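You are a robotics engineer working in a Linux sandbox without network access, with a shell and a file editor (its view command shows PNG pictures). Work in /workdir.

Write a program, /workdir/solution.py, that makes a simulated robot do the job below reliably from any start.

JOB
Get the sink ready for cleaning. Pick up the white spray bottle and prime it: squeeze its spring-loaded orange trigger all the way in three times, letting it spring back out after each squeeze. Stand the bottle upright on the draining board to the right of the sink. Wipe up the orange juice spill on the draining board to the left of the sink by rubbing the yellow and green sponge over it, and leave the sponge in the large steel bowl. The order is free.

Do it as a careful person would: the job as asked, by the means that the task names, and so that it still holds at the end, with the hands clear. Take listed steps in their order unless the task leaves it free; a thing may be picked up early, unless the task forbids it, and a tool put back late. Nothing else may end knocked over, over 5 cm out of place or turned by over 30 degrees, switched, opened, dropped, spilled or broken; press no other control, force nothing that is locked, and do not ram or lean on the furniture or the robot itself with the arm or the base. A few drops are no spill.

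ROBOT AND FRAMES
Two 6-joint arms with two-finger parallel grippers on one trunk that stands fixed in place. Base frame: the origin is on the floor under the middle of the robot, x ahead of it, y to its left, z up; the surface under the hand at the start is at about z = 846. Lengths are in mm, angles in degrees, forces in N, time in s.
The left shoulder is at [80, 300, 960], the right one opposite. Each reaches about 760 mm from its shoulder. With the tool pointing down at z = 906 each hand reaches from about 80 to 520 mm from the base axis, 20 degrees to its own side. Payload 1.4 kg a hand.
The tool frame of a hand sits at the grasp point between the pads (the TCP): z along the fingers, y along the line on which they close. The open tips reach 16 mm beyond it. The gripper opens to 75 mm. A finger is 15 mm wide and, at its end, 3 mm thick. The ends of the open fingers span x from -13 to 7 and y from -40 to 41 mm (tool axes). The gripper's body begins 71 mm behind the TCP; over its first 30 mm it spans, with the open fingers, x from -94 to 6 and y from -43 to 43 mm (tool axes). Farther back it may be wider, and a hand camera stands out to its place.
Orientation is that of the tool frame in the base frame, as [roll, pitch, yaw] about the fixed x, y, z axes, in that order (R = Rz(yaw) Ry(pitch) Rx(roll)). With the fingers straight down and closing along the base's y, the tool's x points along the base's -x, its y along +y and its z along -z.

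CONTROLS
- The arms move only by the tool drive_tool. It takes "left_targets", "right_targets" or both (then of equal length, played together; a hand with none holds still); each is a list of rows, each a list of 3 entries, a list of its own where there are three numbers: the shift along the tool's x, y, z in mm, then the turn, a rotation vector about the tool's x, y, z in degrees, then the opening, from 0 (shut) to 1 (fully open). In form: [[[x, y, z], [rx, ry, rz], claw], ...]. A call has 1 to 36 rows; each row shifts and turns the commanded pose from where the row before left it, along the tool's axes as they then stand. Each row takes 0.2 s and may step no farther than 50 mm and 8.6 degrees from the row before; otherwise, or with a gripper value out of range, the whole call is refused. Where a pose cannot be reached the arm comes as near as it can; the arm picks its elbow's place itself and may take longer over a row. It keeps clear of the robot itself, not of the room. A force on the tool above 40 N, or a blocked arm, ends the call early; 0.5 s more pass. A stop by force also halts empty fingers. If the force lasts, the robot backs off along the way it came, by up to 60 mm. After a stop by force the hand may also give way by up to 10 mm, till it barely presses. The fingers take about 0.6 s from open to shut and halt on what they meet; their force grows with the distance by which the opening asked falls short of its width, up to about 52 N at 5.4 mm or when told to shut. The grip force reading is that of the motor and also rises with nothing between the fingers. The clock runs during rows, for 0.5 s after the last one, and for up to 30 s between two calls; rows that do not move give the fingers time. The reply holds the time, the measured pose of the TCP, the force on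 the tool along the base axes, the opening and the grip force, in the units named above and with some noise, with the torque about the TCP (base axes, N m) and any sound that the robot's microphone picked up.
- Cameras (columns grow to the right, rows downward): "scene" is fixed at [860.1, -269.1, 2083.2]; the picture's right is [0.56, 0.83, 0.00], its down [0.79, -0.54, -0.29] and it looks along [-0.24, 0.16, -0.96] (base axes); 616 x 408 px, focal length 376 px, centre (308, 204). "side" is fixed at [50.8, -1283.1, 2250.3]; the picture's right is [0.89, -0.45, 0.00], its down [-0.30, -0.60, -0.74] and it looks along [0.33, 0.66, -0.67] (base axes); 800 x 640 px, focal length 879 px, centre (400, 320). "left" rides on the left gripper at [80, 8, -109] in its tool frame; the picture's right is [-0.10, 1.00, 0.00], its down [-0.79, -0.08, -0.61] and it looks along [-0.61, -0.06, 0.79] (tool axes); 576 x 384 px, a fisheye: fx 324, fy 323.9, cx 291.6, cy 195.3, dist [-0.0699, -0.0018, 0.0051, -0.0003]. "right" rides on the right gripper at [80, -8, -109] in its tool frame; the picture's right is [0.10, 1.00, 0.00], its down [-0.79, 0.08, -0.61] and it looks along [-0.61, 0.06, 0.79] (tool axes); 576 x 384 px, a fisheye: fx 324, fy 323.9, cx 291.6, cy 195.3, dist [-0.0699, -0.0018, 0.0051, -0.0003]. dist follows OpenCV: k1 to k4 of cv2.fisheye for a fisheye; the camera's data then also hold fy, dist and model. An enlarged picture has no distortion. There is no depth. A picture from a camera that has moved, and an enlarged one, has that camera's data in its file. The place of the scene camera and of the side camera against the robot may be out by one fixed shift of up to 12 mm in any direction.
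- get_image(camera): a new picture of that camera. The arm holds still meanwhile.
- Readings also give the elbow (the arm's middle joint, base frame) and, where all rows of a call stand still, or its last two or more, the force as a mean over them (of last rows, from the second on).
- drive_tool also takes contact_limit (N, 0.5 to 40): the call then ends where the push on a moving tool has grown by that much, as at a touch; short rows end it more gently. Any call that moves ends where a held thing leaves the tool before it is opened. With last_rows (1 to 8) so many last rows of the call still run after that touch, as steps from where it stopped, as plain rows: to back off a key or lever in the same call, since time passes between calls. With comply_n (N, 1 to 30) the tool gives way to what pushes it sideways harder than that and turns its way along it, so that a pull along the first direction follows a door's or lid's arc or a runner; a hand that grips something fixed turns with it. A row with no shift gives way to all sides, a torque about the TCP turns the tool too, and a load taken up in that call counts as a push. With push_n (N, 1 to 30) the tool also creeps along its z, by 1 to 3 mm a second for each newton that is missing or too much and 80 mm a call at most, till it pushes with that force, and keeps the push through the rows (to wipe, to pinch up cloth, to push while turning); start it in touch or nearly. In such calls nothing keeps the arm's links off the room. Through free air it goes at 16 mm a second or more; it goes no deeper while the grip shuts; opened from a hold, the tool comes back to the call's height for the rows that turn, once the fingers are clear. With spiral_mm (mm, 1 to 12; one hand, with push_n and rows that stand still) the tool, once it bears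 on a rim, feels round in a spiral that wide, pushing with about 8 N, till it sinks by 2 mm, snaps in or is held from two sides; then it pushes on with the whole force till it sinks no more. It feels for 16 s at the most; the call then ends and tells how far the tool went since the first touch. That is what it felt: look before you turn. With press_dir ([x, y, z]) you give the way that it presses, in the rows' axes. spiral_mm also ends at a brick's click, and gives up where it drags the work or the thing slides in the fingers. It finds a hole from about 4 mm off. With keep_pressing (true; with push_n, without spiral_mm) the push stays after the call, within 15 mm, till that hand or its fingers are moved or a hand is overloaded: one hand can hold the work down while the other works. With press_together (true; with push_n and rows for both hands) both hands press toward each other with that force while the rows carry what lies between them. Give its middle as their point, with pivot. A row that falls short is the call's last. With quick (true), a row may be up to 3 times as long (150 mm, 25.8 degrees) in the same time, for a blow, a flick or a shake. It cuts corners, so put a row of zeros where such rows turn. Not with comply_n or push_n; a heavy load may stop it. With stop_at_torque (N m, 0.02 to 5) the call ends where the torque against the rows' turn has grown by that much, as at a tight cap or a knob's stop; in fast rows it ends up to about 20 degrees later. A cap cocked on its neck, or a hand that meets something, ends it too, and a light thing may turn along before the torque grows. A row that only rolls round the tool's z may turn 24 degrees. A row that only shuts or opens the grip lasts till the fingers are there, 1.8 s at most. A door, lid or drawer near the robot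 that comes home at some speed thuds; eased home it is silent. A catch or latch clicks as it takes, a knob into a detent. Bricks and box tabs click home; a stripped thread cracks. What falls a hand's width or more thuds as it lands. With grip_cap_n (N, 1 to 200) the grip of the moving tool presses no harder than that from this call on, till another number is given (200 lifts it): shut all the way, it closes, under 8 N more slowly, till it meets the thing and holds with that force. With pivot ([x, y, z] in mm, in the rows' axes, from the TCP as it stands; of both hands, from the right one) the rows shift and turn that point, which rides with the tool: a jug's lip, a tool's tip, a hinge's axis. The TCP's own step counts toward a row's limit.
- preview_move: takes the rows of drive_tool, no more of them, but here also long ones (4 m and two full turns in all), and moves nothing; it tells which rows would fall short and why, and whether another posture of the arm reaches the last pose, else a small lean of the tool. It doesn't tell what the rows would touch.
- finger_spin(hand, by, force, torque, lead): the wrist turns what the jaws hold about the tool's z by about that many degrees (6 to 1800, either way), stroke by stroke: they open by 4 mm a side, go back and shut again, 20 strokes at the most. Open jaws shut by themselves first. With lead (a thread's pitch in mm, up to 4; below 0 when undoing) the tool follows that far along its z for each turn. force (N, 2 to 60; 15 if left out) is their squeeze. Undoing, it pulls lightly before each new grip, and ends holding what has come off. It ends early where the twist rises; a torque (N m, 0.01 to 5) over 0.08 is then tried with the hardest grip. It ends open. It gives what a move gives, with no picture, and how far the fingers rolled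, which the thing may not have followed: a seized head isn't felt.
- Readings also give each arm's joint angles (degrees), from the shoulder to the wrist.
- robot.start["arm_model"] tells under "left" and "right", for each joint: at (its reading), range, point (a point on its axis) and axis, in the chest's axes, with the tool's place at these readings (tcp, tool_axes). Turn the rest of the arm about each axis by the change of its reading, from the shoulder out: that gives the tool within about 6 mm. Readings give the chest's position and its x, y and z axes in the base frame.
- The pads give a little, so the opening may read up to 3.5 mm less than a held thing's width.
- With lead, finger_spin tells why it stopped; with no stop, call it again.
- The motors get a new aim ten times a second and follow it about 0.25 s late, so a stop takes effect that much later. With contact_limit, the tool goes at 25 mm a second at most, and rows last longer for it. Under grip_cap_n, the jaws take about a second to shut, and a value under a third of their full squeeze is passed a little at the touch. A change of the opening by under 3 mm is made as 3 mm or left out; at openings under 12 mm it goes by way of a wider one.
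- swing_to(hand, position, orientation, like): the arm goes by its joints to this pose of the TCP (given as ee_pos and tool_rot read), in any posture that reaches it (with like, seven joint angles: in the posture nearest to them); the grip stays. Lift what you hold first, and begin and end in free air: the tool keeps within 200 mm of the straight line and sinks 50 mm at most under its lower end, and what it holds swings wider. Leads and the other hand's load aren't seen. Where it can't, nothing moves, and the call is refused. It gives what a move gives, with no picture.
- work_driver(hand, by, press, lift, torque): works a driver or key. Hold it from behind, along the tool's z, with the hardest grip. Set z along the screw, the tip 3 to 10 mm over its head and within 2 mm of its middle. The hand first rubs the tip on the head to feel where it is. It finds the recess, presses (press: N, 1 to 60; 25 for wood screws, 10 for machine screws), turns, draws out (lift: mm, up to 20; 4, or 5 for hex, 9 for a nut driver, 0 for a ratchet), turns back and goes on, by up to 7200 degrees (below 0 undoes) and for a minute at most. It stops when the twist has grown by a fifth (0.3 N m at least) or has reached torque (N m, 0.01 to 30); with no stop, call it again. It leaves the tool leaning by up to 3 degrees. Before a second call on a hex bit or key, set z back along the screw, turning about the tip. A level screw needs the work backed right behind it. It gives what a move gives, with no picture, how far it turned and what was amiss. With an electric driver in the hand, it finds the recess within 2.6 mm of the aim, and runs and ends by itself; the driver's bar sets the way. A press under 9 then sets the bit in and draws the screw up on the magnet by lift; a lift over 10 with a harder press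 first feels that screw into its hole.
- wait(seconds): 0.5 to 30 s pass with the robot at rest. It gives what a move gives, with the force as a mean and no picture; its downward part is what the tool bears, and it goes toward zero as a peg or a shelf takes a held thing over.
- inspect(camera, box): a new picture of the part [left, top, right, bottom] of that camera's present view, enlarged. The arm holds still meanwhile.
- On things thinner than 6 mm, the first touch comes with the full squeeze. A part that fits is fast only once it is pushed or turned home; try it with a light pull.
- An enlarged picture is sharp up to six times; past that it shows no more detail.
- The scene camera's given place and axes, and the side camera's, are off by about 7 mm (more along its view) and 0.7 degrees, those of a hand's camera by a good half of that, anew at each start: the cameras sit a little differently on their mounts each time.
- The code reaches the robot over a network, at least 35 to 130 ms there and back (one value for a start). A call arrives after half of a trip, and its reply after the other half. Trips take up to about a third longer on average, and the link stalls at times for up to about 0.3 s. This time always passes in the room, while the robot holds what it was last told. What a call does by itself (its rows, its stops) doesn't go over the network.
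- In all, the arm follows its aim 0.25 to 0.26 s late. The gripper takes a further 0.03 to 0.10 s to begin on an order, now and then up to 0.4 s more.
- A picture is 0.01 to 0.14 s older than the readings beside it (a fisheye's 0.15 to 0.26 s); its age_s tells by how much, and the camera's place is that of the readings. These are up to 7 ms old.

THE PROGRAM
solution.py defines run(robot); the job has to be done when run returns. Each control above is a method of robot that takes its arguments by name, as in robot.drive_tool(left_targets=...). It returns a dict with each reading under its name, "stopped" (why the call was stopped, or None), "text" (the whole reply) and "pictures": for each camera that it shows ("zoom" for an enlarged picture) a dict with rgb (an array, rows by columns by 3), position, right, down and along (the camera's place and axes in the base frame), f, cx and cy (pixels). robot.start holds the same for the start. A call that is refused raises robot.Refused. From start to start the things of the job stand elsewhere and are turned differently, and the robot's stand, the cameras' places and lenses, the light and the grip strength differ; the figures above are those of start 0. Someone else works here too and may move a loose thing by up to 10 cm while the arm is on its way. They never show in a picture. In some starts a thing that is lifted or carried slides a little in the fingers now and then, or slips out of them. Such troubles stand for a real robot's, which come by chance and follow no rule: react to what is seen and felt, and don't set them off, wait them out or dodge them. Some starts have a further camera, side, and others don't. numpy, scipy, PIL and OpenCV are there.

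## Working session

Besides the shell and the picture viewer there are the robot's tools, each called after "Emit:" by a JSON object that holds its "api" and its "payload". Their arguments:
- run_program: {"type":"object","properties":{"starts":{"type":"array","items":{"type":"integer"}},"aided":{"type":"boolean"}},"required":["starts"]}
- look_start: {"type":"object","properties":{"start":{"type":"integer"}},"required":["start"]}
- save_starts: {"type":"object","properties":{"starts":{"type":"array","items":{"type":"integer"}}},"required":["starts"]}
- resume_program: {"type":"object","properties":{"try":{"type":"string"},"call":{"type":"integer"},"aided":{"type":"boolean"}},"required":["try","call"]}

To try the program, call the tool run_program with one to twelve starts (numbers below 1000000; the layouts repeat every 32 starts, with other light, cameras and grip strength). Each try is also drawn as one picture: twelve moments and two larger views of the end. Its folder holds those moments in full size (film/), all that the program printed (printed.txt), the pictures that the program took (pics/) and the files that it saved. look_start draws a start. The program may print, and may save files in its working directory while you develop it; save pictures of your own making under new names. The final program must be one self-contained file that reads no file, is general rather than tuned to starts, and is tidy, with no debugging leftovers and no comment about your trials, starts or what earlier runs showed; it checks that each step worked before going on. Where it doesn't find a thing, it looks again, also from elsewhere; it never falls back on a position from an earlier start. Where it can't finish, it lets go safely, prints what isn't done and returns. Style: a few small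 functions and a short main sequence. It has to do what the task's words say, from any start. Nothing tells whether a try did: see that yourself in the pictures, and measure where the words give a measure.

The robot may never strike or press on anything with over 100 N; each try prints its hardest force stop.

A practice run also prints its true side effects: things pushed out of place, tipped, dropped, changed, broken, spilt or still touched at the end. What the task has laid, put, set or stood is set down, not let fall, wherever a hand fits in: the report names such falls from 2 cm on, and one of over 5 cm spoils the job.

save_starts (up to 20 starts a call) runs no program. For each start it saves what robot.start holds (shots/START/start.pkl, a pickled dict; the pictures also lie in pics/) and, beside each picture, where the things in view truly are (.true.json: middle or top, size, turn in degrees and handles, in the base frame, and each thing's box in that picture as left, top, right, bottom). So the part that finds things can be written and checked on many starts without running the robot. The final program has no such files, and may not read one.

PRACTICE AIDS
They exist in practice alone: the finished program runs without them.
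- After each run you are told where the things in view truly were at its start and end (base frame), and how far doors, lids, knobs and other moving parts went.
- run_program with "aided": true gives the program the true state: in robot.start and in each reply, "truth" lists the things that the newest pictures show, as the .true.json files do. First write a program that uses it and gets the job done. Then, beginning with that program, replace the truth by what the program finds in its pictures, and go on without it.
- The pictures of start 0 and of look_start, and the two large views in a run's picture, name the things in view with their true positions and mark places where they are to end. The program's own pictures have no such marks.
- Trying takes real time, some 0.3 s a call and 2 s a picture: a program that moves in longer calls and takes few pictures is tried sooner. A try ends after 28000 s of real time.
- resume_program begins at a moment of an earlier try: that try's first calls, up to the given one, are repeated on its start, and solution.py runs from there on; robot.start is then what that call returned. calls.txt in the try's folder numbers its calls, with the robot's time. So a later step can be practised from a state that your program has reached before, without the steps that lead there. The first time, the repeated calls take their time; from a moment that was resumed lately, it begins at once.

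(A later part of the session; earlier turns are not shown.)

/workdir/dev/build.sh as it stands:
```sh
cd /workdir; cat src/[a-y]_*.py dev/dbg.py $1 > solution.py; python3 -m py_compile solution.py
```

```bash
cd /workdir && cat src/a_head.py src/b_cam.py src/c_fit.py
```

```text
"""Prime the spray bottle, stand it on the right draining board, wipe up the spill, sponge into the bowl.

Lengths are in mm and angles in degrees. The arms' readings are a few degrees off, so every
grasp is steered by what the hand's own camera sees of the thing.
"""
import itertools
from contextlib import suppress
from types import SimpleNamespace

import cv2
import numpy as np
from scipy import ndimage
from scipy.optimize import minimize
from scipy.spatial.transform import Rotation

UP = np.array([0.0, 0.0, 1.0])


class Trouble(Exception):
    """A step cannot be done."""


# ---------------------------------------------------------------- geometry

def turn(yaw, pitch=0.0, roll=0.0):
    return Rotation.from_euler("ZYX", [yaw, pitch, roll], degrees=True).as_matrix()


def aim(yaw, pitch, roll=0.0):
    """Tool axes with the fingers pointing toward yaw and down by pitch."""
    return turn(yaw, pitch, roll) @ turn(0, 90)


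def toward(yaw):
    return turn(yaw)[:, 0]


def bearing(v):
    return np.degrees(np.arctan2(v[1], v[0]))


def wrap(angle):
    return (angle + 180) % 360 - 180


def unit(v):
    return v / np.linalg.norm(v, axis=-1, keepdims=True)


def prism(outline, half):
    return np.array([[x, side * half, z] for x, z in outline for side in (-1, 1)], float)


def drum(*rings, count=20):
    t = np.linspace(0, 2 * np.pi, count, endpoint=False)
    return np.vstack([np.c_[a * np.cos(t), b * np.sin(t), z + 0 * t] for z, a, b in rings])


# ---------------------------------------------------------------- shapes of the things

# The bottle as convex parts: origin in the collar, x toward the nozzle.
BOTTLE = [
    ("white", drum((-100, 48, 26), (-48.5, 18.5, 18.5))),
    ("white", drum((-48.5, 18.5, 18.5), (-36, 14, 14))),
    ("white", drum((-36, 14, 14), (-9.5, 14, 14))),
    ("orange", drum((-9.5, 16.4, 16.4), (9.5, 16.4, 16.4))),
    ("orange", drum((9.5, 11, 11), (21, 11, 11))),
    ("white", prism([(-38, 21), (-32.5, 42.5), (-25, 49.5), (40, 51.5), (43, 49), (43, 31), (9, 21)], 12.3)),
    ("white", prism([(-42, 11), (-34, 8.5), (-14.5, 21), (-38, 21)], 11.6)),
    ("orange", prism([(43, 35), (43, 49), (57.5, 49), (57.5, 35)], 7.6)),
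    ("orange", prism([(31.5, 28), (39, 30), (46, 4.5), (39.5, 3.5)], 6.6)),
    ("orange", prism([(39.5, 3.5), (46, 4.5), (44, -17.5), (38.5, -17.5)], 6.6)),
]
COLLAR = 220.0  # the collar's height over the bottle's foot
BOTTLE_WEIGHT = 7.5  # N

# The sponge on each of its four long sides: origin in its middle, x along its length.
SPONGES = [[(colour, prism([(-45, low), (45, low), (45, high), (-45, high)], 30) @ turn(0, 0, roll))
            for colour, low, high in (("yellow", -15, 7), ("green", 7, 15))] for roll in (0, 90, 180, 270)]

# The bowl's wall as radius and height under its rim.
BOWL = np.array([(0, -141), (83, -141), (122, -116), (146, -86), (161, -52), (172, -10), (203, 0)], float)
BOWL_WALL = np.linspace(BOWL[:-1], BOWL[1:], 8).reshape(-1, 2)

# The face of a finger that grips, as x and z of the tool.
FINGER = np.array([(7, 12), (2, 16), (-5, 15), (-37, -28), (-94, -60), (7, -60)], float)

# Balls that cover the hand: x, y, z of the tool and radius.
HAND = np.array([(87, 0, -120, 24), (50, 0, -122, 10), (15, 0, -122, 10), (-44, 0, -120, 32), (-44, 0, -170, 36),
                 (-85, 0, -170, 34), (-44, 0, -235, 36)]
                + [(x, side * y, z, r) for side in (-1, 1)
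                   for x, y, z, r in ((-14, 44, -72, 23), (-45, 44, -72, 23), (-76, 44, -72, 23), (-25, 46, -38, 14))], float)

# The sink, from the middle of its basin at the height of the draining boards.
BASIN_DEPTH = 151.0
LEFT_WALL = 605.0
BOWL_RIM = 145.0


# ---------------------------------------------------------------- pictures

def balanced(rgb):
    """The picture without its colour cast; most of what the cameras see is grey."""
    pixels = cv2.blur(rgb, (5, 5))[::4, ::4].reshape(-1, 3) + 1.0
    pixels = np.vstack([pixels[(pixels.min(1) > 30) & (pixels.max(1) < 240)], np.ones(3)])
    return np.uint8(np.clip(rgb / np.median(pixels / pixels.mean(1, keepdims=True), 0), 0, 255))


def picture(robot, camera):
    pic = dict(robot.get_image(camera=camera)["pictures"][camera])
    pic["rgb"] = balanced(pic["rgb"])
    pic["seen"] = np.pad(np.ones(np.subtract(pic["rgb"].shape[:2], 2), np.float32), 1)
    return pic


def project(pic, points):
    d = points - pic["position"]
    x, y, z = d @ pic["right"], d @ pic["down"], d @ pic["along"]
    if pic.get("model") == "fisheye":
        r = np.hypot(x, y) + 1e-9
        t = np.arctan2(r, z)
        scale = t * np.polyval([*pic["dist"][::-1], 1], t * t) / r
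    else:
        scale = 1 / np.maximum(z, 1.0)
    return np.stack([pic["cx"] + pic["f"] * x * scale, pic["cy"] + pic.get("fy", pic["f"]) * y * scale], -1)


def sample(pic, points, image=None):
    """What the picture shows at a grid of points in the room."""
    uv = project(pic, points).astype(np.float32)
    return cv2.remap(pic["rgb"] if image is None else image, uv[..., 0], uv[..., 1], cv2.INTER_LINEAR,
                     borderMode=cv2.BORDER_REPLICATE)


def close_up(pic, point, half=100, scale=1.5):
    """An upright, undistorted cut-out round a point, with scale pixels to the mm there."""
    along = unit(point - pic["position"])
    right = unit(np.cross(along, UP))
    down = np.cross(along, right)
    steps = np.arange(-half * scale, half * scale + 1) / scale
    grid = point + steps[None, :, None] * right + steps[:, None, None] * down
    return dict(rgb=sample(pic, grid), seen=sample(pic, grid, pic["seen"]), position=pic["position"],
                right=right, down=down, along=along, cx=half * scale, cy=half * scale,
                f=scale * np.linalg.norm(point - pic["position"]), scale=scale)


def top_view(pic, middle, half, step):
    """The picture laid on the level plane through a point; its grid holds each pixel's place."""
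    grid = middle + lattice((*half, 0), step).reshape(2 * half[0] // step + 1, -1, 3)
    return dict(rgb=sample(pic, grid), seen=sample(pic, grid, pic["seen"]), grid=grid)


def ramp(value, low, high):
    return np.clip((value - low) / (high - low), 0, 1)


def hsv(rgb):
    smooth = cv2.GaussianBlur(rgb.astype(np.float32), (0, 0), 0.7) + 2
    hue, sat, val = cv2.split(cv2.cvtColor(smooth / 257, cv2.COLOR_RGB2HSV))
    return wrap(hue), sat, val


def bottle_colours(view):
    """For each telling colour of a thing, how much a pixel speaks for it (+) or against it (-)."""
    hue, sat, val = hsv(view["rgb"])
    tint = ramp(abs(hue - 18), 21, 15) * ramp(val, 0.05, 0.09)
    vivid = np.median(np.r_[sat[(tint > 0.9) & (sat > 0.5)], 0.7])
    return {"orange": (2 * tint * ramp(sat / vivid, 0.45, 0.8) - 1) * view["seen"]}


def sponge_colours(view):
    hue, sat, val = hsv(view["rgb"])
    green = ramp(sat, 0.07, 0.15) * ramp(abs(hue - 125), 45, 30) * ramp(val, 0.06, 0.11)
    yellow = ramp(sat, 0.28, 0.42) * ramp(abs(hue - 54), 18, 12) * ramp(val, 0.2, 0.35)
    return {"green": (2 * green - 1) * view["seen"], "yellow": 0.6 * (2 * yellow - 1) * view["seen"]}


def draw(view, parts, position, axes):
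    """A picture of a shape: each pixel holds 1 + the number of the part that it shows."""
    eye = (view["position"] - position) @ axes
    canvas = np.zeros(view["rgb"].shape[:2], np.uint8)
    gaps = [np.linalg.norm(np.clip(eye, corners.min(0), corners.max(0)) - eye) for _, corners in parts]
    for k in np.argsort(gaps)[::-1]:
        outline = project(view, position + parts[k][1] @ axes.T)
        cv2.fillConvexPoly(canvas, cv2.convexHull(np.int32(outline * 16)), int(k) + 1, shift=4)
    return canvas


def numbers(parts, name):
    return [k + 1 for k, (colour, _) in enumerate(parts) if colour == name]


def contours(view):
    """How much each pixel speaks for an outline running through it."""
    light = np.log(cv2.GaussianBlur(view["rgb"].astype(np.float32), (0, 0), 0.5 * view["scale"] + 0.3) + 10)
    slope = np.sqrt((np.square(np.gradient(light, axis=(0, 1))).sum(0)).max(2)) * view["scale"]
    strength = slope / (slope + 0.08)
    return (strength - cv2.GaussianBlur(strength, (0, 0), 3 * view["scale"])) * cv2.erode(view["seen"], np.ones((5, 5)))


def agreement(view, parts, colours, outlines, position, axes):
    """The area (mm2) on which a shape and the picture agree, less that on which they differ."""
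    canvas = draw(view, parts, position, axes)
    rim = cv2.morphologyEx(np.minimum(canvas, 1), cv2.MORPH_GRADIENT, cv2.getStructuringElement(cv2.MORPH_CROSS, (3, 3)))
    total = 2.0 * view["scale"] * cv2.sumElems(cv2.copyTo(outlines, rim))[0]
    for name, votes in colours.items():
        table = np.zeros(256, np.uint8)
        table[numbers(parts, name)] = 1
        total += cv2.sumElems(cv2.copyTo(votes, cv2.LUT(canvas, table)))[0]
    return total / view["scale"] ** 2


def descend(cost, size, steps, tries):
    best = np.zeros(size)
    for step in steps:
        simplex = np.vstack([best, best + step * np.eye(size)])
        found = minimize(cost, best, method="Nelder-Mead",
                         options=dict(initial_simplex=simplex, maxfev=tries, xatol=0.1, fatol=1e9))
        best = found.x
    return best


def fit_shape(view, parts, colours, position, axes, steps=(8, 3, 1.5), tries=250):
    """Shift, turn and lean a shape till it matches the picture."""
    shifts = np.array([view["right"], view["down"], 3 * view["along"]])
    level, outlines = np.cross(UP, view["right"]), contours(view)

    def pose(v):
        return position + v[:3] @ shifts, Rotation.from_rotvec(v[4] * level, degrees=True).as_matrix() @ axes @ turn(2 * v[3])

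    def cost(v):
        return 0.3 * v[4] ** 2 - agreement(view, parts, colours, outlines, *pose(v))

    best = descend(cost, 5, steps, tries)
    return -cost(best), *pose(best)


def slide(view, parts, colours, position, axes):
    """The shape shifted across the picture to where it matches best, with that match."""
    canvas = draw(view, parts, position, axes)
    votes = sum(cv2.filter2D(np.maximum(colours[name], -0.3), -1, np.float32(np.isin(canvas, numbers(parts, name))),
                             borderType=cv2.BORDER_CONSTANT) for name in colours)
    _, best, _, (column, row) = cv2.minMaxLoc(votes)
    shift = (column - view["cx"]) * view["right"] + (row - view["cy"]) * view["down"]
    return best / view["scale"] ** 2, position + shift * np.linalg.norm(position - view["position"]) / view["f"]


def search_shape(pic, shapes, colours_of, near, yaws):
    """The best pose near a point for any of the shapes and yaws: (match, position, axes, shape)."""
    view = close_up(pic, near, 120, 0.8)
    colours = colours_of(view)
    rough = [(*slide(view, parts, colours, near + share * (near - pic["position"]), turn(yaw)), turn(yaw), parts)
             for parts in shapes for yaw in yaws for share in (-0.24, -0.12, 0, 0.12)]
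    rough.sort(key=lambda found: -found[0])
    fine = [(*fit_shape(view, parts, colours, position, axes, (6,), 150), parts) for _, position, axes, parts in rough[:6]]
    _, position, axes, parts = max(fine, key=lambda found: found[0])
    view = close_up(pic, position, 80, 2.5)
    return *fit_shape(view, parts, colours_of(view), position, axes, (3, 1.5)), parts


def edge(start, end, across, count):
    """Pairs of points along a line, one on its brighter side and one on its darker side."""
    line = np.linspace(start, end, count)
    return np.stack([line + across, line - across], 1)


def lattice(half, step):
    return np.array(list(itertools.product(*[np.arange(-h, h + s / 2, s) for h, s in np.broadcast(half, step)])))


def brightness(pic):
    light = np.log(cv2.GaussianBlur(pic["rgb"].mean(2).astype(np.float32), (0, 0), 0.7) + 10)
    return np.where(pic["seen"] < 0.5, np.float32("nan"), light)


def straddle(pic, light, pairs, shifts, signed=True):
    """For each shift, how well pairs of points straddle edges in the picture (0 to 1).

    A shift is x, y, z and, if there are five numbers, a slope along x and along y.
    """
    scores = []
    for some in np.array_split(shifts, len(shifts) // 2000 + 1):
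        moved = pairs + some[:, None, None, :3]
        if some.shape[1] == 5:
            moved[..., 2] += (some[:, 3:] @ pairs[:, 0, :2].T)[..., None]
        step = np.nan_to_num(sample(pic, moved[:, :, 0], light) - sample(pic, moved[:, :, 1], light))
        scores.extend(np.tanh(3 * (step if signed else abs(step))).mean(1))
    return np.array(scores)


def match_edges(pic, pairs, shifts):
    scores = straddle(pic, brightness(pic), pairs, shifts)
    return shifts[np.argmax(scores)], scores.max()
```

```bash
cd /workdir && cat src/d_hand.py src/e_find.py
```

```text
# ---------------------------------------------------------------- the arms

def shoulder_base(side):
    return np.array([60, 300 if side == "left" else -300, 960])


def posture(side, pose):
    """The arm at a pose: how far it is from its limits (mm of reach or degrees), and its soft joints.

    The joints are listed from the hand inward, each as a point, an axis and a stiffness (N m / rad).
    """
    position, axes = pose
    base, wrist = shoulder_base(side), position - axes @ [43.6, 0, 166.5]
    plane = turn(bearing(wrist - base))
    x, y, z = (plane.T @ axes).T
    link = np.arctan2(-z[2], z[0])
    across = -np.array([np.sin(link), 0, np.cos(link)])
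    shoulder, carpus = base + 20 * plane[:, 0], wrist - 74 * plane @ [np.cos(link), 0, -np.sin(link)]
    out, _, up = (carpus - shoulder) @ plane
    upper, fore, span = 264.0, 252.3, np.hypot(out, up)
    rise = np.arctan2(up, out) + np.arccos(np.clip((upper**2 + span**2 - fore**2) / (2 * upper * span), -1, 1))
    bend = np.pi - np.arccos(np.clip((upper**2 + fore**2 - span**2) / (2 * upper * fore), -1, 1))
    elbow = shoulder + upper * plane @ [np.cos(rise), 0, np.sin(rise)]
    pitch, yaw, roll, bend = np.degrees([link + rise - bend, np.arcsin(z[1]), np.arctan2(across @ y, across @ x), bend])
    slack = min(upper + fore - span, 88 - abs(pitch - 13.8), 75 - abs(yaw), 118 - abs(roll), 150 - bend)
    return slack, [(wrist, axes[:, 2], 10), (wrist, plane @ across, 10), (carpus, plane[:, 1], 10),
                   (elbow, plane[:, 1], 80), (shoulder, plane[:, 1], 80)]


def braced(side, pose, force):
    """The pose to command for the hand to stay at a pose while it exerts a force."""
    position, axes = pose
    for point, axis, stiffness in posture(side, pose)[1]:
        bend = Rotation.from_rotvec(axis * (axis @ np.cross(pose[0] - point, force)) / (1000 * stiffness)).as_matrix()
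        position, axes = point + bend @ (position - point), bend @ axes
    return position, axes


def between(start, end, share):
    swing = Rotation.from_matrix(start[1].T @ end[1]).as_rotvec()
    return start[0] + share * (end[0] - start[0]), start[1] @ Rotation.from_rotvec(share * swing).as_matrix()


def legs(start, end, length, angle):
    """Poses along the straight way to a pose, no farther apart than a length and an angle."""
    swing = np.degrees(Rotation.from_matrix(start[1].T @ end[1]).magnitude())
    count = int(max(np.linalg.norm(end[0] - start[0]) / length, swing / angle)) + 1
    return [between(start, end, (k + 1) / count) for k in range(count)]


def backed(pose, back=0.0, up=0.0):
    return pose[0] - back * pose[1][:, 2] + up * UP, pose[1]


class Hand:
    """An arm with its gripper. A pose is a position and the tool's axes.

    The joints are soft: the command is braced for the force that the hand is to exert,
    and trimmed by what the hand was last seen to fall short.
    """

    def __init__(self, robot, side):
        self.robot, self.side, self.claw = robot, side, 1.0
        self.lens_error, self.held, self.rest = np.zeros(3), [], None
        self.read(robot.start)
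        self.command = self.goal = self.pose
        self.relax()

    def relax(self):
        self.force, self.trim = np.zeros(3), (np.zeros(3), np.eye(3))

    def read(self, reply):
        self.position = np.array(reply[self.side + "_ee_pos"], float)
        self.axes = turn(*reply[self.side + "_tool_rot"][::-1])
        self.pose = self.position, self.axes
        self.width, self.squeeze = reply[self.side + "_gripper_width"], reply[self.side + "_gripper_force"]
        self.reply = reply

    def drive(self, rows, **options):
        """Play rows. False if they were cut short for the loss of a thing that the fingers still hold."""
        for first in range(0, len(rows), 36):
            self.read(self.robot.drive_tool(**{self.side + "_targets": rows[first:first + 36]}, **options))
            if self.reply["stopped"]:
                self.command = self.goal = self.pose
                if "left the tool" in self.reply["stopped"] and self.holds():
                    return False
                raise Trouble(f"the {self.side} hand was {self.reply['stopped']}")
            if "out of reach" in self.reply["text"]:
                self.command, self.goal = braced(self.side, self.pose, self.force), self.pose
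                if self.force.any():
                    raise Trouble(f"the {self.side} hand does not reach far enough")
                break
        return True

    def pause(self, rows=1, **options):
        with suppress(Trouble):
            self.drive([[[0, 0, 0], [0, 0, 0], self.claw]] * rows, **options)

    def rows_to(self, pose, step):
        """The rows for a straight line to a pose, with step mm to a row."""
        rows = []
        for self.goal in legs(self.goal, pose, step, step / 5):
            position, axes = braced(self.side, self.goal, self.force)
            for ahead in legs(self.command, (position + self.trim[0], self.trim[1] @ axes), min(2 * step, 48), 8):
                shift = (ahead[0] - self.command[0]) @ self.command[1]
                swing = Rotation.from_matrix(self.command[1].T @ ahead[1]).as_rotvec(degrees=True)
                rows.append([shift.tolist(), swing.tolist(), self.claw])
                self.command = ahead
        return rows

    def go(self, *poses, step=35.0):
        for _ in range(6):
            if self.drive([row for pose in poses for row in self.rows_to(pose, step)]):
                return
        raise Trouble(f"the {self.side} hand has no firm hold")

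    def steer(self, pose, within=2.0, tries=3, step=20.0):
        """Go to a pose and work off what the joints' friction leaves."""
        for _ in range(tries):
            self.go(pose, step=step)
            miss = pose[0] - self.position
            if np.linalg.norm(miss) < within:
                break
            self.trim = np.clip(self.trim[0] + 0.8 * miss, -20, 20), between(self.pose, pose, 0.8)[1] @ self.axes.T @ self.trim[1]

    def grip(self, claw, force=200):
        self.claw = claw
        self.pause(2, grip_cap_n=force)
        return self.width

    def holds(self):
        return self.claw < 1 and self.width > 12 and self.squeeze > 2

    def look(self):
        """A picture from the hand's camera, with the hand itself marked as hiding the view."""
        self.pause()
        pic = picture(self.robot, self.side)
        pic["position"] = pic["position"] + self.axes @ self.lens_error
        hull = [prism([(7, -68), (7, -90), (-94, -90), (-94, -68)], 60), *self.held]
        for side in (-1, 1):
            inner = np.insert(FINGER, 1, side * (self.width / 2 - 1), axis=1)
            hull.append(np.vstack([inner, inner + np.outer(10 - 0.33 * FINGER[:, 1], [0, side, 0])]))
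        for part in hull:
            dense = np.linspace(part[:, None], part[None], 6).reshape(-1, 3)
            cv2.fillConvexPoly(pic["seen"], cv2.convexHull(np.int32(project(pic, self.position + dense @ self.axes.T))), 0)
        return pic

    def calibrate(self):
        """Find from the outline of the open fingers how the camera sits on its mount."""
        self.pause()
        pic = picture(self.robot, self.side)
        finger = np.vstack([edge([-8.8, 37.5, 12], [-41.8, 37.5, -38], [0, -0.9, 0], 16),
                            edge([3, 37.5, 14], [-0.5, 37.5, 15], [0, -0.9, 0], 5),
                            edge([7, 39.7, 10], [7, 42.7, -6], [0, 1.1, 0], 8),
                            edge([7, 43.5, -12], [7, 58.5, -50], [0, 1.1, 0], 16)])
        pairs = self.position + np.vstack([finger, finger * [1, -1, 1]]) @ self.axes.T
        axes = np.array([pic["right"], pic["down"], pic["along"]])
        shift, _ = match_edges(pic, pairs, lattice((9, 9, 18), (0.6, 0.9, 1.5)) @ axes)
        shift, score = match_edges(pic, pairs, shift + lattice((1.2, 1.2, 3), (0.3, 0.3, 0.5)) @ axes)
        dbg("lens", self.side, -axes @ shift, round(score, 2))
        if score > 0.5:
            self.lens_error = -shift @ self.axes


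def clearance(site, pose):
    """The least gap between the hand and the bowl, the wall or the top of the sink."""
    balls = pose[0] + HAND[:, :3] @ pose[1].T
    off = balls - site.bowl
    to_bowl = np.hypot(np.hypot(off[:, :1], off[:, 1:2]) - BOWL_WALL[:, 0], off[:, 2:] - BOWL_WALL[:, 1]).min(1)
    return min(np.min([to_bowl, site.sink[1] + LEFT_WALL - balls[:, 1], balls[:, 2] - site.sink[2]], 0) - HAND[:, 3])


def leeway(site, hand, *poses):
    return min(min(posture(hand.side, pose)[0], clearance(site, pose)) for pose in poses)


def travel(site, hand, pose):
    """Go to a pose, bending the way up and back as far as it takes to keep the hand clear."""
    if np.linalg.norm(hand.command[0] - hand.position) > 15 + np.linalg.norm(hand.trim[0]):
        hand.command = hand.pose
    middle = between(hand.goal, pose, 0.5)
    enough = min(20, leeway(site, hand, hand.goal, pose) - 3)

    def merit(via):
        room = leeway(site, hand, *legs(hand.goal, via, 30, 10), *legs(via, pose, 30, 10))
        return min(room, enough) - 0.01 * np.linalg.norm(via[0] - middle[0])

    hand.go(max(((middle[0] + [x, 0, z], middle[1]) for x in (0, -50, 50) for z in (0, 50, 100)), key=merit), pose)


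def park_pose(hand):
    return np.array([280, 300 if hand.side == "left" else -300, 1040]), aim(0, 60)


def park(site, hand):
    if np.linalg.norm(hand.position - park_pose(hand)[0]) > 20:
        travel(site, hand, park_pose(hand))


def set_down(hand, pose):
    """Bring what the hand holds over a pose, lower it, ease its weight onto what lies below, and open."""
    hand.rest = pose
    hand.go(backed(pose, 0, max(30, hand.goal[0][2] - pose[0][2])), step=20)
    rows = hand.rows_to(backed(pose, 0, 30), 15) + hand.rows_to(pose, 6)
    hand.relax()
    hand.drive(rows + hand.rows_to(pose, 6))
    dbg_state(hand, "landed")
    hand.go((hand.position - 2 * UP, pose[1]), step=8)
    dbg_state(hand, "stood")
    hand.grip(1)


def withdraw(site, hand):
    """Draw the open hand back from a thing, more steeply where something is in the way, and park it."""
    hand.relax()
    hand.held, hand.rest = [], None
    hand.go(max((backed(hand.goal, 80, up) for up in (0, 50, 100)), key=lambda pose: min(clearance(site, pose), 5)), step=25)
    hand.go(backed(hand.goal, 0, 35))
    park(site, hand)


def let_go(site, hand):
    """Put back whatever a hand still holds and take the hand away."""
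    hand.pause()
    if hand.holds() and hand.rest:
        with suppress(Trouble):
            set_down(hand, hand.rest)
    hand.command = hand.goal = hand.pose
    hand.grip(1)
    if np.linalg.norm(hand.position - park_pose(hand)[0]) > 20:
        with suppress(Trouble):
            withdraw(site, hand)


# ---------------------------------------------------------------- finding things

def sink_edges(width):
    """Edges of the sink's bright frame: origin on the top, over the middle of the basin."""
    return np.vstack([
        edge([-261, -520, 8], [-261, 540, 8], [-width, 0, 0], 40), edge([-309, -520, 8], [-309, 580, 8], [width, 0, 0], 40),
        edge([-250, 560, 8], [-80, 560, 8], [0, width, 0], 15), edge([-290, 605, 8], [-80, 605, 8], [0, -width, 0], 15),
        edge([-250, -525, 12], [290, -525, 12], [0, -width, 0], 30), edge([-280, -566, 12], [290, -566, 12], [0, width, 0], 30),
        edge([299, -520, 20], [299, 200, 20], [width, 0, 0], 30)])


def find_sink(pics, top):
    """The middle of the basin at the height of the top, as the fixed cameras see it."""
    shifts = [630, 20, top] + lattice((120, 180, 12), 12)
    rough = shifts[np.argmax(sum(straddle(pic, brightness(pic), sink_edges(12), shifts) for pic in pics))]
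    fine = [match_edges(pic, sink_edges(6), rough + lattice((20, 20, 20), 4))[0] for pic in pics]
    return np.r_[np.mean(fine, 0)[:2], top]


def peaks(top, votes, blur, count):
    """The places where the votes in a top view lie thickest."""
    heap = ndimage.gaussian_filter(np.maximum(votes, 0), blur, mode="constant")
    summit = (heap == ndimage.maximum_filter(heap, 4 * blur)) & (heap > 0.005)
    return top["grid"][summit][np.argsort(-heap[summit])[:count]]


def levelled(pic, point, height):
    """A point swung about the camera to the height at which it is known to lie."""
    ray, drop = point - pic["position"], height - pic["position"][2]
    return pic["position"] + np.r_[unit(ray[:2]) * np.sqrt(max(ray @ ray - drop**2, 0)), drop]


def find_bottle(pic, middle, half=(250, 260)):
    """The upright bottle in a level patch at the height of its collar: its match and its pose."""
    top = top_view(pic, middle, half, 2)
    found = [search_shape(pic, [BOTTLE], bottle_colours, near, range(0, 360, 15))
             for near in peaks(top, bottle_colours(top)["orange"] * top["seen"], 8, 3)]
    found = [(score, (levelled(pic, position, middle[2]), axes)) for score, position, axes, _ in found if abs(position[2] - middle[2]) < 60]
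    return max(found, key=lambda one: one[0], default=(0, None))


def find_sponge(pic, middle, half=(150, 220)):
    """The sponge lying in a level patch: its match, its pose and its parts."""
    top = top_view(pic, middle, half, 2)
    found = [search_shape(pic, SPONGES, sponge_colours, near - 15 * UP, range(0, 180, 15))
             for near in peaks(top, np.maximum(*sponge_colours(top).values()), 12, 2)]
    found = [(score, (position, axes), parts) for score, position, axes, parts in found if abs(position[2] - middle[2]) < 55]
    return max(found, key=lambda one: one[0], default=(0, None, None))


def find_juice(pic, sink, bowl):
    """The points of the left draining board that show orange juice; the bowl's flank only mirrors it."""
    top = top_view(pic, sink + [-130, 390, 0], (124, 160), 2)
    seen = (top["seen"] > 0.99) & (np.linalg.norm(top["grid"][..., :2] - bowl[:2], axis=2) > 165)
    hue, sat, val = hsv(top["rgb"])
    juice = ndimage.binary_opening(seen & (abs(hue - 25) < 13) & (sat > 0.2) & (val > 0.12), np.ones((2, 2)))
    dbg_juice(pic, top, juice)
    return top["grid"][juice]


def rim_edges(pic, near, width, count):
    """Pairs of points across the two edges of the bowl's flange, from the middle of its rim."""
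    rings = np.vstack([drum((height, radius, radius), count=count) for radius, height in BOWL[-2:]])
    across = unit(np.cross(np.cross(UP, rings), near + rings - pic["position"]))
    return np.stack([rings + width * across, rings - width * across], 1)


def find_bowl(pic, near):
    """How well the bowl's rim matches the picture, and the rim: its middle and its slope along x and y."""
    def refine(rim):
        steps = np.array([1, 1, 0.5, 0.003, 0.003])
        for width in (3.5, 2):
            pairs = rim_edges(pic, near, width, 80)
            move = descend(lambda v: -straddle(pic, light, pairs, rim + steps * v[None], False)[0], 5, (2 * width,), 150)
            rim = rim + steps * move
        return straddle(pic, light, pairs, rim[None], False)[0], rim

    light = brightness(pic)
    rims = np.r_[near, 0, 0] + lattice((108, 108, 40, 0.06, 0.06), (12, 12, 8, 0.06, 0.06))
    best = np.argsort(-straddle(pic, light, rim_edges(pic, near, 6, 36), rims, False))
    return max(map(refine, rims[best[:40]]), key=lambda one: one[0])
```

```bash
cd /workdir && cat src/f_bottle.py
```

```text
# ---------------------------------------------------------------- the bottle

HEAD = np.array([0.0, 0.0, 36.0])  # where the holding hand grips, in the bottle's axes
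PINCH = np.array([15.5, 3.0, -20.0])  # where the other hand closes on trigger and collar
SPRAY_YAW = 36.0  # where the nozzle points while priming: across the basin, away from both arms
SQUEEZES = 3


def yaw_of(pose):
    return bearing(pose[1][:, 0])


def head_pose(bottle, grip):
    """The hand's pose on the bottle's head; a grip is a hand, its yaw against the nozzle and its pitch."""
    return bottle[0] + HEAD, aim(yaw_of(bottle) + grip[1], grip[2])


def viewing(pose, back):
    """A pose short of a grip on the head, and low enough for the camera to see the collar under it."""
    return backed(pose, back, 0.5 * back * pose[1][2, 2])


def pinch_pose(bottle):
    """The left hand's pose from the side, and a little from the front so that the trigger lies deep between the fingers."""
    yaw = yaw_of(bottle) - 10
    return bottle[0] + turn(yaw) @ PINCH, aim(yaw - 90, 6)


def survey_bottle(site):
    """Look from one place after another till the bottle is found, in the basin or on the right draining board."""
    basin, board = (0, 0, COLLAR - BASIN_DEPTH), (0, -370, COLLAR)
    views = [(site.right, (-200, -130, 200), aim(32, 56), basin), (site.left, (-200, 110, 220), aim(-28, 56), basin),
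             (site.right, (-290, -260, 280), aim(-25, 48), board)]
    for hand, place, axes, middle in views[::-1] if site.squeezes == SQUEEZES else views:
        travel(site, hand, (site.sink + place, axes))
        score, bottle = find_bottle(hand.look(), site.sink + middle)
        dbg_fit(hand, "survey", score, bottle)
        if score > 300:
            return bottle
        park(site, hand)
    raise Trouble("no upright bottle is seen")


def sight_bottle(hand, bottle, within=45):
    """The bottle's pose as this hand sees it now."""
    score, position, axes, _ = search_shape(hand.look(), [BOTTLE], bottle_colours, bottle[0], yaw_of(bottle) + np.array([-12, 0, 12]))
    dbg_fit(hand, "sight", score, (position, axes))
    if score < 150 or np.linalg.norm(position - bottle[0]) > within:
        raise Trouble("the bottle is not where it was")
    return position, axes


def stage_pose(site, grip, yaw):
    """The hand's pose with the bottle standing in the near part of the basin, its nozzle toward yaw."""
    return head_pose((site.sink + [-95, -60, COLLAR - BASIN_DEPTH], turn(yaw)), (grip[0], 180 * round(grip[1] / 180), grip[2]))


def way_out(site, pitch):
    """The right hand's poses: priming, over the basin's edge, and with the bottle standing on the right draining board."""
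    return [head_pose((site.sink + [x, y, COLLAR + lift], turn(yaw)), (site.right, 0, pitch)) for x, y, lift, yaw in (
        (-115, -105, -75, SPRAY_YAW), (-120, -110, 40, 28), (-80, -380, 40, 0), (-80, -380, 0, 0))]


def can_prime(site, grip):
    return grip[0] is site.right and abs(grip[1]) < 90 and grip[2] > 20 and leeway(site, site.right, *way_out(site, grip[2])) > 12


def plan_grip(site, bottle):
    """The grip from which the nozzle can be turned closest to the priming direction, that yaw and the room to spare."""
    plans = []
    for hand, end, pitch in itertools.product((site.right, site.left), (0, 180), (45, 40, 35, 30, 22, 15, 8)):
        def room(pose):
            return leeway(site, hand, pose, viewing(pose, 45), viewing(pose, 90), backed(pose, 0, 40))

        off = min(range(-180, 180, 6), key=lambda yaw: abs(yaw) + 50 * max(0, 12 - room(stage_pose(site, (hand, end, pitch), SPRAY_YAW + yaw))))
        handicap = abs(off) + 100 * (not can_prime(site, (hand, end, pitch))) - 0.4 * min(pitch, 80 - pitch)
        handicap += 3 * site.tried.count((hand, pitch))
        for skew in (0, -12, 12, -22, 22, -30, 30):
            grip = hand, end + skew, pitch
            spare = room(head_pose(bottle, grip))
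            plans.append((handicap + 0.02 * skew**2 - 0.3 * min(spare, 25) + 30 * max(0, 8 - spare), grip, SPRAY_YAW + off, spare))
    return min(plans, key=lambda plan: plan[0])[1:]


def approach_bottle(site, bottle):
    """Bring a hand before the head, planning anew from what it sees there."""
    grip, yaw, spare = plan_grip(site, bottle)
    for _ in range(3):
        hand, end, pose = grip[0], grip[1], head_pose(bottle, grip)
        dbg("plan", hand.side, grip[1:], yaw, spare)
        park(site, site.left if hand is site.right else site.right)
        hover = max((viewing(pose, back) for back in (130, 120, 110, 100, 90)), key=lambda one: min(25, clearance(site, one)))
        travel(site, hand, backed(hover, 0, 45))
        hand.go(hover)
        bottle = sight_bottle(hand, bottle, 140)
        grip, yaw, spare = plan_grip(site, bottle)
        if grip[0] is hand and abs(grip[1] - end) < 90:
            break
        hand.go(backed(hover, 0, 45))
    dbg("plan", grip[0].side, grip[1:], yaw, spare)
    site.tried.append((grip[0], grip[2]))
    if spare < -10 or grip[0] is not hand:
        raise Trouble("the bottle is out of reach")
    return bottle, grip, yaw


def take_bottle(bottle, grip):
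    """Close a hand on the flat sides of the head."""
    hand = grip[0]
    for back in (85, 40):
        hand.steer(viewing(head_pose(bottle, grip), back), within=5, tries=2)
        bottle = sight_bottle(hand, bottle, 30)
    hand.steer(head_pose(bottle, grip), within=4, tries=2)
    hand.steer(head_pose(sight_bottle(hand, bottle, 20), grip), tries=2)
    hand.grip(0, 12)
    if not 18 < hand.grip(0) < 29:
        raise Trouble("the fingers did not close on the bottle's head")
    hand.rest = hand.goal


def lift_bottle(hand, stand, height):
    """Take up the bottle's weight and carry it to a height over a pose in which it would stand."""
    hand.force = BOTTLE_WEIGHT * UP
    hand.go(hand.goal, backed(hand.goal, 0, 35), backed(stand, 0, height), step=20)
    if not hand.holds():
        raise Trouble("the bottle slipped out of the fingers")
    hand.rest = stand


def prime(site):
    """Squeeze the trigger against the collar with the left hand, and let it spring back each time."""
    hand, bottle = site.left, (site.right.position - HEAD, turn(SPRAY_YAW))
    travel(site, hand, backed(pinch_pose(bottle), 110, 60))
    hand.go(backed(pinch_pose(bottle), 110, 10))
    yaws = []
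    for back, within in ((65, 70), (35, 25), (0, 20)):
        bottle = sight_bottle(hand, bottle, within)
        yaws.append(yaw_of(bottle))
        bottle = bottle[0], turn(np.median(yaws))
        hand.steer(backed(pinch_pose(bottle), back), within=3)
    dbg_pinch(site, bottle)
    while site.squeezes < SQUEEZES:
        width = hand.grip(0, 35)
        full = "click" in hand.reply["text"] or 41 < width < 52
        dbg_pinch(site, bottle)
        hand.grip(1)
        hand.pause(2)
        if not full:
            raise Trouble("the trigger did not go all the way in")
        site.squeezes += 1
    withdraw(site, hand)


def bottle_move(site):
    """One move with the bottle: turn it in the basin, or prime it and stand it on the board. True if it is there."""
    bottle = survey_bottle(site)
    off = bottle[0] - site.sink - [0, -385, COLLAR]
    if site.squeezes == SQUEEZES and np.all(abs(off) < [160, 110, 50]):
        return True
    bottle, grip, yaw = approach_bottle(site, bottle)
    hand = grip[0]
    take_bottle(bottle, grip)
    if can_prime(site, grip):
        spraying, *way, stand = way_out(site, grip[2])
        lift_bottle(hand, backed(spraying, 0, -76), 76)
        dbg_state(hand, "lifted")
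        if site.squeezes < SQUEEZES:
            prime(site)
        hand.go(*way, step=20)
    else:
        stand = stage_pose(site, grip, yaw)
        lift_bottle(hand, stand, 40)
    dbg_state(hand, "over")
    set_down(hand, stand)
    site.tried = []
    withdraw(site, hand)
    return False
```

```bash
cd /workdir && cat src/g_sponge.py src/h_main.py
```

```text
# ---------------------------------------------------------------- the sponge

SPONGE_FORCE = 6.0  # N, of the fingers
RUB_FORCE = 5.0  # N, on the board
DROP = 5  # fewer points of juice than this are grain


def board_views(site, *places):
    """Pictures of the left draining board from places along its front."""
    for y in places:
        travel(site, site.left, (site.sink + [-245, y, 140], aim(5, 73)))
        yield site.left.look()


def bowl_views(site):
    for place, yaw in (((-260, 400, 310), 3), ((-240, 330, 300), 14)):
        travel(site, site.left, (site.sink + place, aim(yaw, 47)))
        yield site.left.look()


def survey_bowl(site):
    """Place the bowl; its rim is level, so any lean that it shows is the hand's. Gives the hand's pose and the rim."""
    for pic in bowl_views(site):
        score, rim = find_bowl(pic, site.bowl)
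        dbg_bowl(pic, rim, score)
        if score > 0.36:
            lean = Rotation.from_rotvec([-rim[4], rim[3], 0])
            site.bowl[:2] = (site.left.position + lean.apply(rim[:3] - site.left.position))[:2]
            dbg("levelled", site.bowl)
            return site.left.goal, rim
    raise Trouble("the bowl is not seen")


def check_bowl(site, pose, rim):
    """Look past the sponge, from the same pose as before, whether the bowl still stands where it did."""
    travel(site, site.left, pose)
    pic, shifts = site.left.look(), lattice((120, 120, 0, 0, 0), 3)
    scores = straddle(pic, brightness(pic), rim_edges(pic, rim[:3], 3, 80), rim + shifts, False)
    still = np.linalg.norm(shifts, axis=1) < 15
    dbg("patch", shifts[np.argmax(scores)], round(scores[still].max(), 2), round(scores[~still].max(), 2))
    dbg_bowl(pic, rim + shifts[np.argmax(scores)], scores.max())
    if scores[~still].max() > 1.2 * scores[still].max():
        raise Trouble("the bowl has been moved")


def survey_sponge(site):
    for pic in board_views(site, 430, 310, 490):
        score, sponge, parts = find_sponge(pic, site.sink + [-150, 400, 30])
        dbg_fit(site.left, "sponge", score, sponge, parts)
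        if score > 1500:
            return sponge, parts
    raise Trouble("the sponge is not seen on the draining board")


def survey_juice(site):
    """What is left of the spill, as seen past either side of the sponge."""
    for places in ((220, 460), (160, 290, 400, 500)):
        juice = np.vstack([find_juice(pic, site.sink, site.bowl) for pic in board_views(site, *places)])
        if site.spill is None and len(juice) > 20 * DROP:
            site.spill = np.median(juice, 0)
        if site.spill is not None:
            return juice[np.linalg.norm(juice - site.spill, axis=1) < 75]
    raise Trouble("no spill is seen")


def sponge_pose(middle, yaw, pitch, slide, lean=0):
    """The hand's pose across the sponge: slid along it from its middle, and leaning to one side."""
    return middle + turn(yaw) @ [slide, 0, 9], turn(yaw, 0, lean) @ aim(0, pitch)


def handy(pitch, slide):
    """Whether the sponge stands out far enough from the hand to get under the bowl's rim."""
    return 2 * pitch + slide < 100


def plan_sponge(site, sponge):
    """The yaw, pitch, slide and lean of a grip that has room between bowl and wall."""
    def merit(grip):
        _, pitch, slide, lean = grip
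        pose = sponge_pose(sponge[0], *grip)
        way = pose, backed(pose, 35), backed(pose, 60, 15)
        room = min(14, *(min(2 * posture("left", one)[0], clearance(site, one)) for one in way))
        return room + 7 * handy(pitch, slide) - 0.1 * abs(pitch - 54) - 0.1 * abs(slide + 14) - 0.4 * abs(lean)

    return max(itertools.product(yaw_of(sponge) + np.array([0, 180]), (48, 54, 60, 70, 80, 90, 100), (-26, -14, 0, 14), (0, -6, 6, -12, 12)), key=merit)


def take_sponge(site, sponge, parts):
    """Take the sponge by its long sides and raise it a little; gives the height at which it lay, and the pitch and slide."""
    hand = site.left
    yaw, pitch, slide, lean = plan_sponge(site, sponge)
    dbg("sponge way", int(wrap(yaw)), pitch, slide, lean, int(clearance(site, sponge_pose(sponge[0], yaw, pitch, slide, lean))))
    travel(site, hand, backed(sponge_pose(sponge[0], yaw, pitch, slide, lean), 60, 15))
    for back in (35, 0):
        score, position, axes, _ = search_shape(hand.look(), [parts], sponge_colours, sponge[0], yaw_of(sponge) + np.array([-12, 0, 12]))
        dbg_fit(hand, "sponge", score, (position, axes), parts)
        if score < 1000 or np.linalg.norm(position - sponge[0]) > 45:
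            raise Trouble("the sponge is not where it was")
        sponge, yaw = (position, axes), yaw + wrap(bearing(axes[:, 0]) - yaw_of(sponge))
        hand.steer(backed(sponge_pose(position, yaw, pitch, slide, lean), back), within=2.5, step=12)
    hand.grip(0, SPONGE_FORCE)
    hand.rest = hand.goal
    hand.held = [(1.08 * np.vstack([corners for _, corners in parts]) - [slide, 0, 9]) @ aim(0, pitch)]
    dbg_state(hand, "gripped")
    hand.go(backed(hand.goal, 15, 10), backed(hand.goal, 50, 25), step=20)
    if not hand.holds():
        raise Trouble("the sponge did not come with the fingers")
    return position[2], pitch, slide


def shift_sponge(site, height, pitch, slide):
    """Lay the sponge where the next grip has room."""
    poses = [sponge_pose(np.r_[site.sink[:2] + [-220, 425], height], yaw, pitch, slide) for yaw in range(-10, 41, 10)]
    pose = max(poses, key=lambda pose: leeway(site, site.left, pose, backed(pose, 0, 30)))
    dbg("shift", leeway(site, site.left, pose, backed(pose, 0, 30)))
    travel(site, site.left, backed(pose, 0, 30))
    set_down(site.left, pose)
    withdraw(site, site.left)


def rub(site, juice, height, pitch, slide):
    """Press the sponge on the board and rub it to and fro over the juice, held back as far as the bowl demands."""
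    hand = site.left
    (near, right), (far, left) = juice[:, :2].min(0), juice[:, :2].max(0)
    sides = (left + right) / 2 + np.array([-1, 1]) * max((left - right) / 2 - 5, 22)

    def strokes(yaw, back):
        lines = np.linspace(min(near + 20, far - back - 10), far - back, 3)
        return [sponge_pose(np.array([x, y, height]), yaw, pitch, slide) for x in lines[[0, 1, 2, 1, 0]] for y in sides]

    way = max(itertools.product(range(-60, 61, 10), range(20, 101, 5)),
              key=lambda way: 3 * min(leeway(site, hand, *strokes(*way)), 15) - 0.5 * way[1] - 0.02 * abs(way[0]))
    poses = strokes(*way)
    dbg("rub", way, leeway(site, hand, *poses))
    if leeway(site, hand, *poses) < 5:
        raise Trouble("there is no room to rub over the juice")
    travel(site, hand, backed(poses[0], 20, 25))
    hand.go(poses[0], step=8)
    hand.force = -RUB_FORCE * UP
    hand.go(*poses, step=15)
    dbg_state(hand, "rub")
    hand.relax()
    hand.go(poses[-1], backed(poses[-1], 20, 20), backed(poses[-1], 40, 40), step=20)


def wipe(site, grip):
    """Rub with the sponge till no juice is seen any more. True if it is gone."""
    for _ in range(5):
        juice = survey_juice(site)
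        if len(juice) < DROP:
            return True
        rub(site, juice, *grip)
    return False


def resting_height(points, radii):
    """The height over the rim at which balls, lowered together into the bowl, first touch it."""
    gap = radii[:, None] ** 2 - (np.hypot(points[:, :1], points[:, 1:2]) - BOWL_WALL[:, 0]) ** 2
    return np.max(np.where(gap > 0, BOWL_WALL[:, 1] + np.sqrt(abs(gap)), -1000) - points[:, 2:])


def drop_poses(site):
    """Poses of the hand with the sponge as low in the bowl as the hand's room allows, the better ones first."""
    held, radial, plans = site.left.held[0], bearing(site.bowl - shoulder_base("left")), []
    touching = np.vstack([held, prism([(7, 12), (-5, 15)], 40)])
    spots = (lattice((45, 40, 0), (10, 40, 1)) + [15, 0, 0]) @ turn(radial).T
    for yaw, pitch, roll, spot in itertools.product(range(-30, 21, 10), range(30, 51, 5), range(-100, 101, 20), spots):
        axes = aim(radial + yaw, pitch, roll)
        points = spot + touching @ axes.T
        touch = np.max(np.interp(np.hypot(points[:, 0], points[:, 1]), *BOWL.T) - points[:, 2])
        for margin in (8, 16, 26):
            height = max(touch, resting_height(spot + HAND[:, :3] @ axes.T, HAND[:, 3] + margin))
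            plans.append((height + axes[2] @ held.mean(0) - 1.2 * margin, (site.bowl + spot + height * UP, axes)))
    return [pose for _, pose in sorted(plans, key=lambda plan: plan[0])]


def plan_drop(site):
    """The poses on the way over the rim, and the pose at which the sponge is let go."""
    down = next((pose for pose in drop_poses(site) if posture("left", pose)[0] > 3), None)
    if down is None or down[0][2] > site.bowl[2] - 30:
        raise Trouble("the hand does not reach into the bowl")

    def merit(pose):
        astray = np.linalg.norm((pose[0] - down[0])[:2])
        return 5 * min(posture("left", pose)[0], 5) + min(clearance(site, pose), 30) - 0.15 * astray

    home = -toward(bearing(site.bowl - shoulder_base("left")))
    way = [max(((down[0] + up * UP + back * home, down[1]) for back in range(0, 170, 5)), key=merit)
           for up in (175, 125, 80, 40)]
    dbg("drop", down[0] - site.bowl, [(round(posture("left", w)[0]), round(clearance(site, w))) for w in way + [down]])
    return way, down


def lay_sponge(site):
    """Carry the sponge over the rim, lower it till it rests in the bowl, and open."""
    hand = site.left
    way, down = plan_drop(site)
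    hand.go((site.sink + [-260, 400, 230], aim(5, 50)), *way[:2])
    hand.rest = down
    for pose in (*way[2:], down, backed(down, 0, -12)):
        hand.go(pose, step=10)
    dbg_state(hand, "down")
    hand.grip(1)
    hand.held, hand.rest = [], None
    dbg_state(hand, "open")
    hand.go(*way[::-1], step=18)
    hand.relax()


def shows_sponge(site, pic):
    top = top_view(pic, site.bowl + (BOWL[0][1] + 30) * UP, (130, 130), 2)
    note("inbowl", pic=pic, im=top["rgb"][::-1, ::-1])
    dbg("inbowl", 4 * np.sum(np.maximum(*sponge_colours(top).values()) > 0.3))
    return np.sum(np.maximum(*sponge_colours(top).values()) > 0.3) > 150


def sponge_move(site):
    """Wipe the spill and lay the sponge in the bowl. True if it is seen there."""
    sighting = survey_bowl(site)
    grip = take_sponge(site, *survey_sponge(site))
    if not handy(*grip[1:]):
        shift_sponge(site, *grip)
        return False
    site.wiped = site.wiped or wipe(site, grip)
    check_bowl(site, *sighting)
    lay_sponge(site)
    return any(shows_sponge(site, pic) for pic in bowl_views(site))


# ---------------------------------------------------------------- the job

def set_up(robot):
    """Take the hands out of the cameras' way and place the sink; the bowl is first looked for on its left board."""
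    site = SimpleNamespace(robot=robot, left=Hand(robot, "left"), right=Hand(robot, "right"),
                           tried=[], squeezes=0, spill=None, wiped=False)
    top = (site.left.position[2] + site.right.position[2]) / 2 - 38
    for hand in (site.left, site.right):
        with suppress(Trouble):
            hand.go((hand.position + [-60, 0, 25], hand.axes), park_pose(hand))
        hand.calibrate()
    site.sink = find_sink([picture(robot, camera) for camera in ("scene", "side") if camera in robot.start["pictures"]], top)
    dbg("sink", site.sink, TRUTH.get("right draining board", {}).get("top"), "lens", site.left.lens_error, site.right.lens_error)
    site.bowl = site.sink + [50, 400, BOWL_RIM]
    return site


def bowl_move(site):
    survey_bowl(site)
    return True


def keep_at(site, move, tries):
    """Repeat a move till it finds its work done; after any trouble, let go and look afresh."""
    for _ in range(tries):
        try:
            if move(site):
                for hand in (site.left, site.right):
                    park(site, hand)
                return True
        except Trouble as trouble:
            print(f"Trying again: {trouble}.")
            dbg_zoom(site.left.robot, site.sink, "trouble", 400)
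            for hand in (site.left, site.right):
                let_go(site, hand)
    return False


def run(robot):
    site = set_up(robot)
    keep_at(site, bowl_move, 2)
    stood = keep_at(site, bottle_move, 9)
    laid = keep_at(site, sponge_move, 7)
    for done, step in ((site.squeezes == SQUEEZES, "priming the bottle"), (stood, "standing the bottle on the right draining board"),
                       (site.wiped, "wiping up the spill"), (laid, "leaving the sponge in the bowl")):
        if not done:
            print(f"Not done: {step}.")
```

```bash
cd /workdir && sh dev/build.sh && echo built
```

```text
built
```

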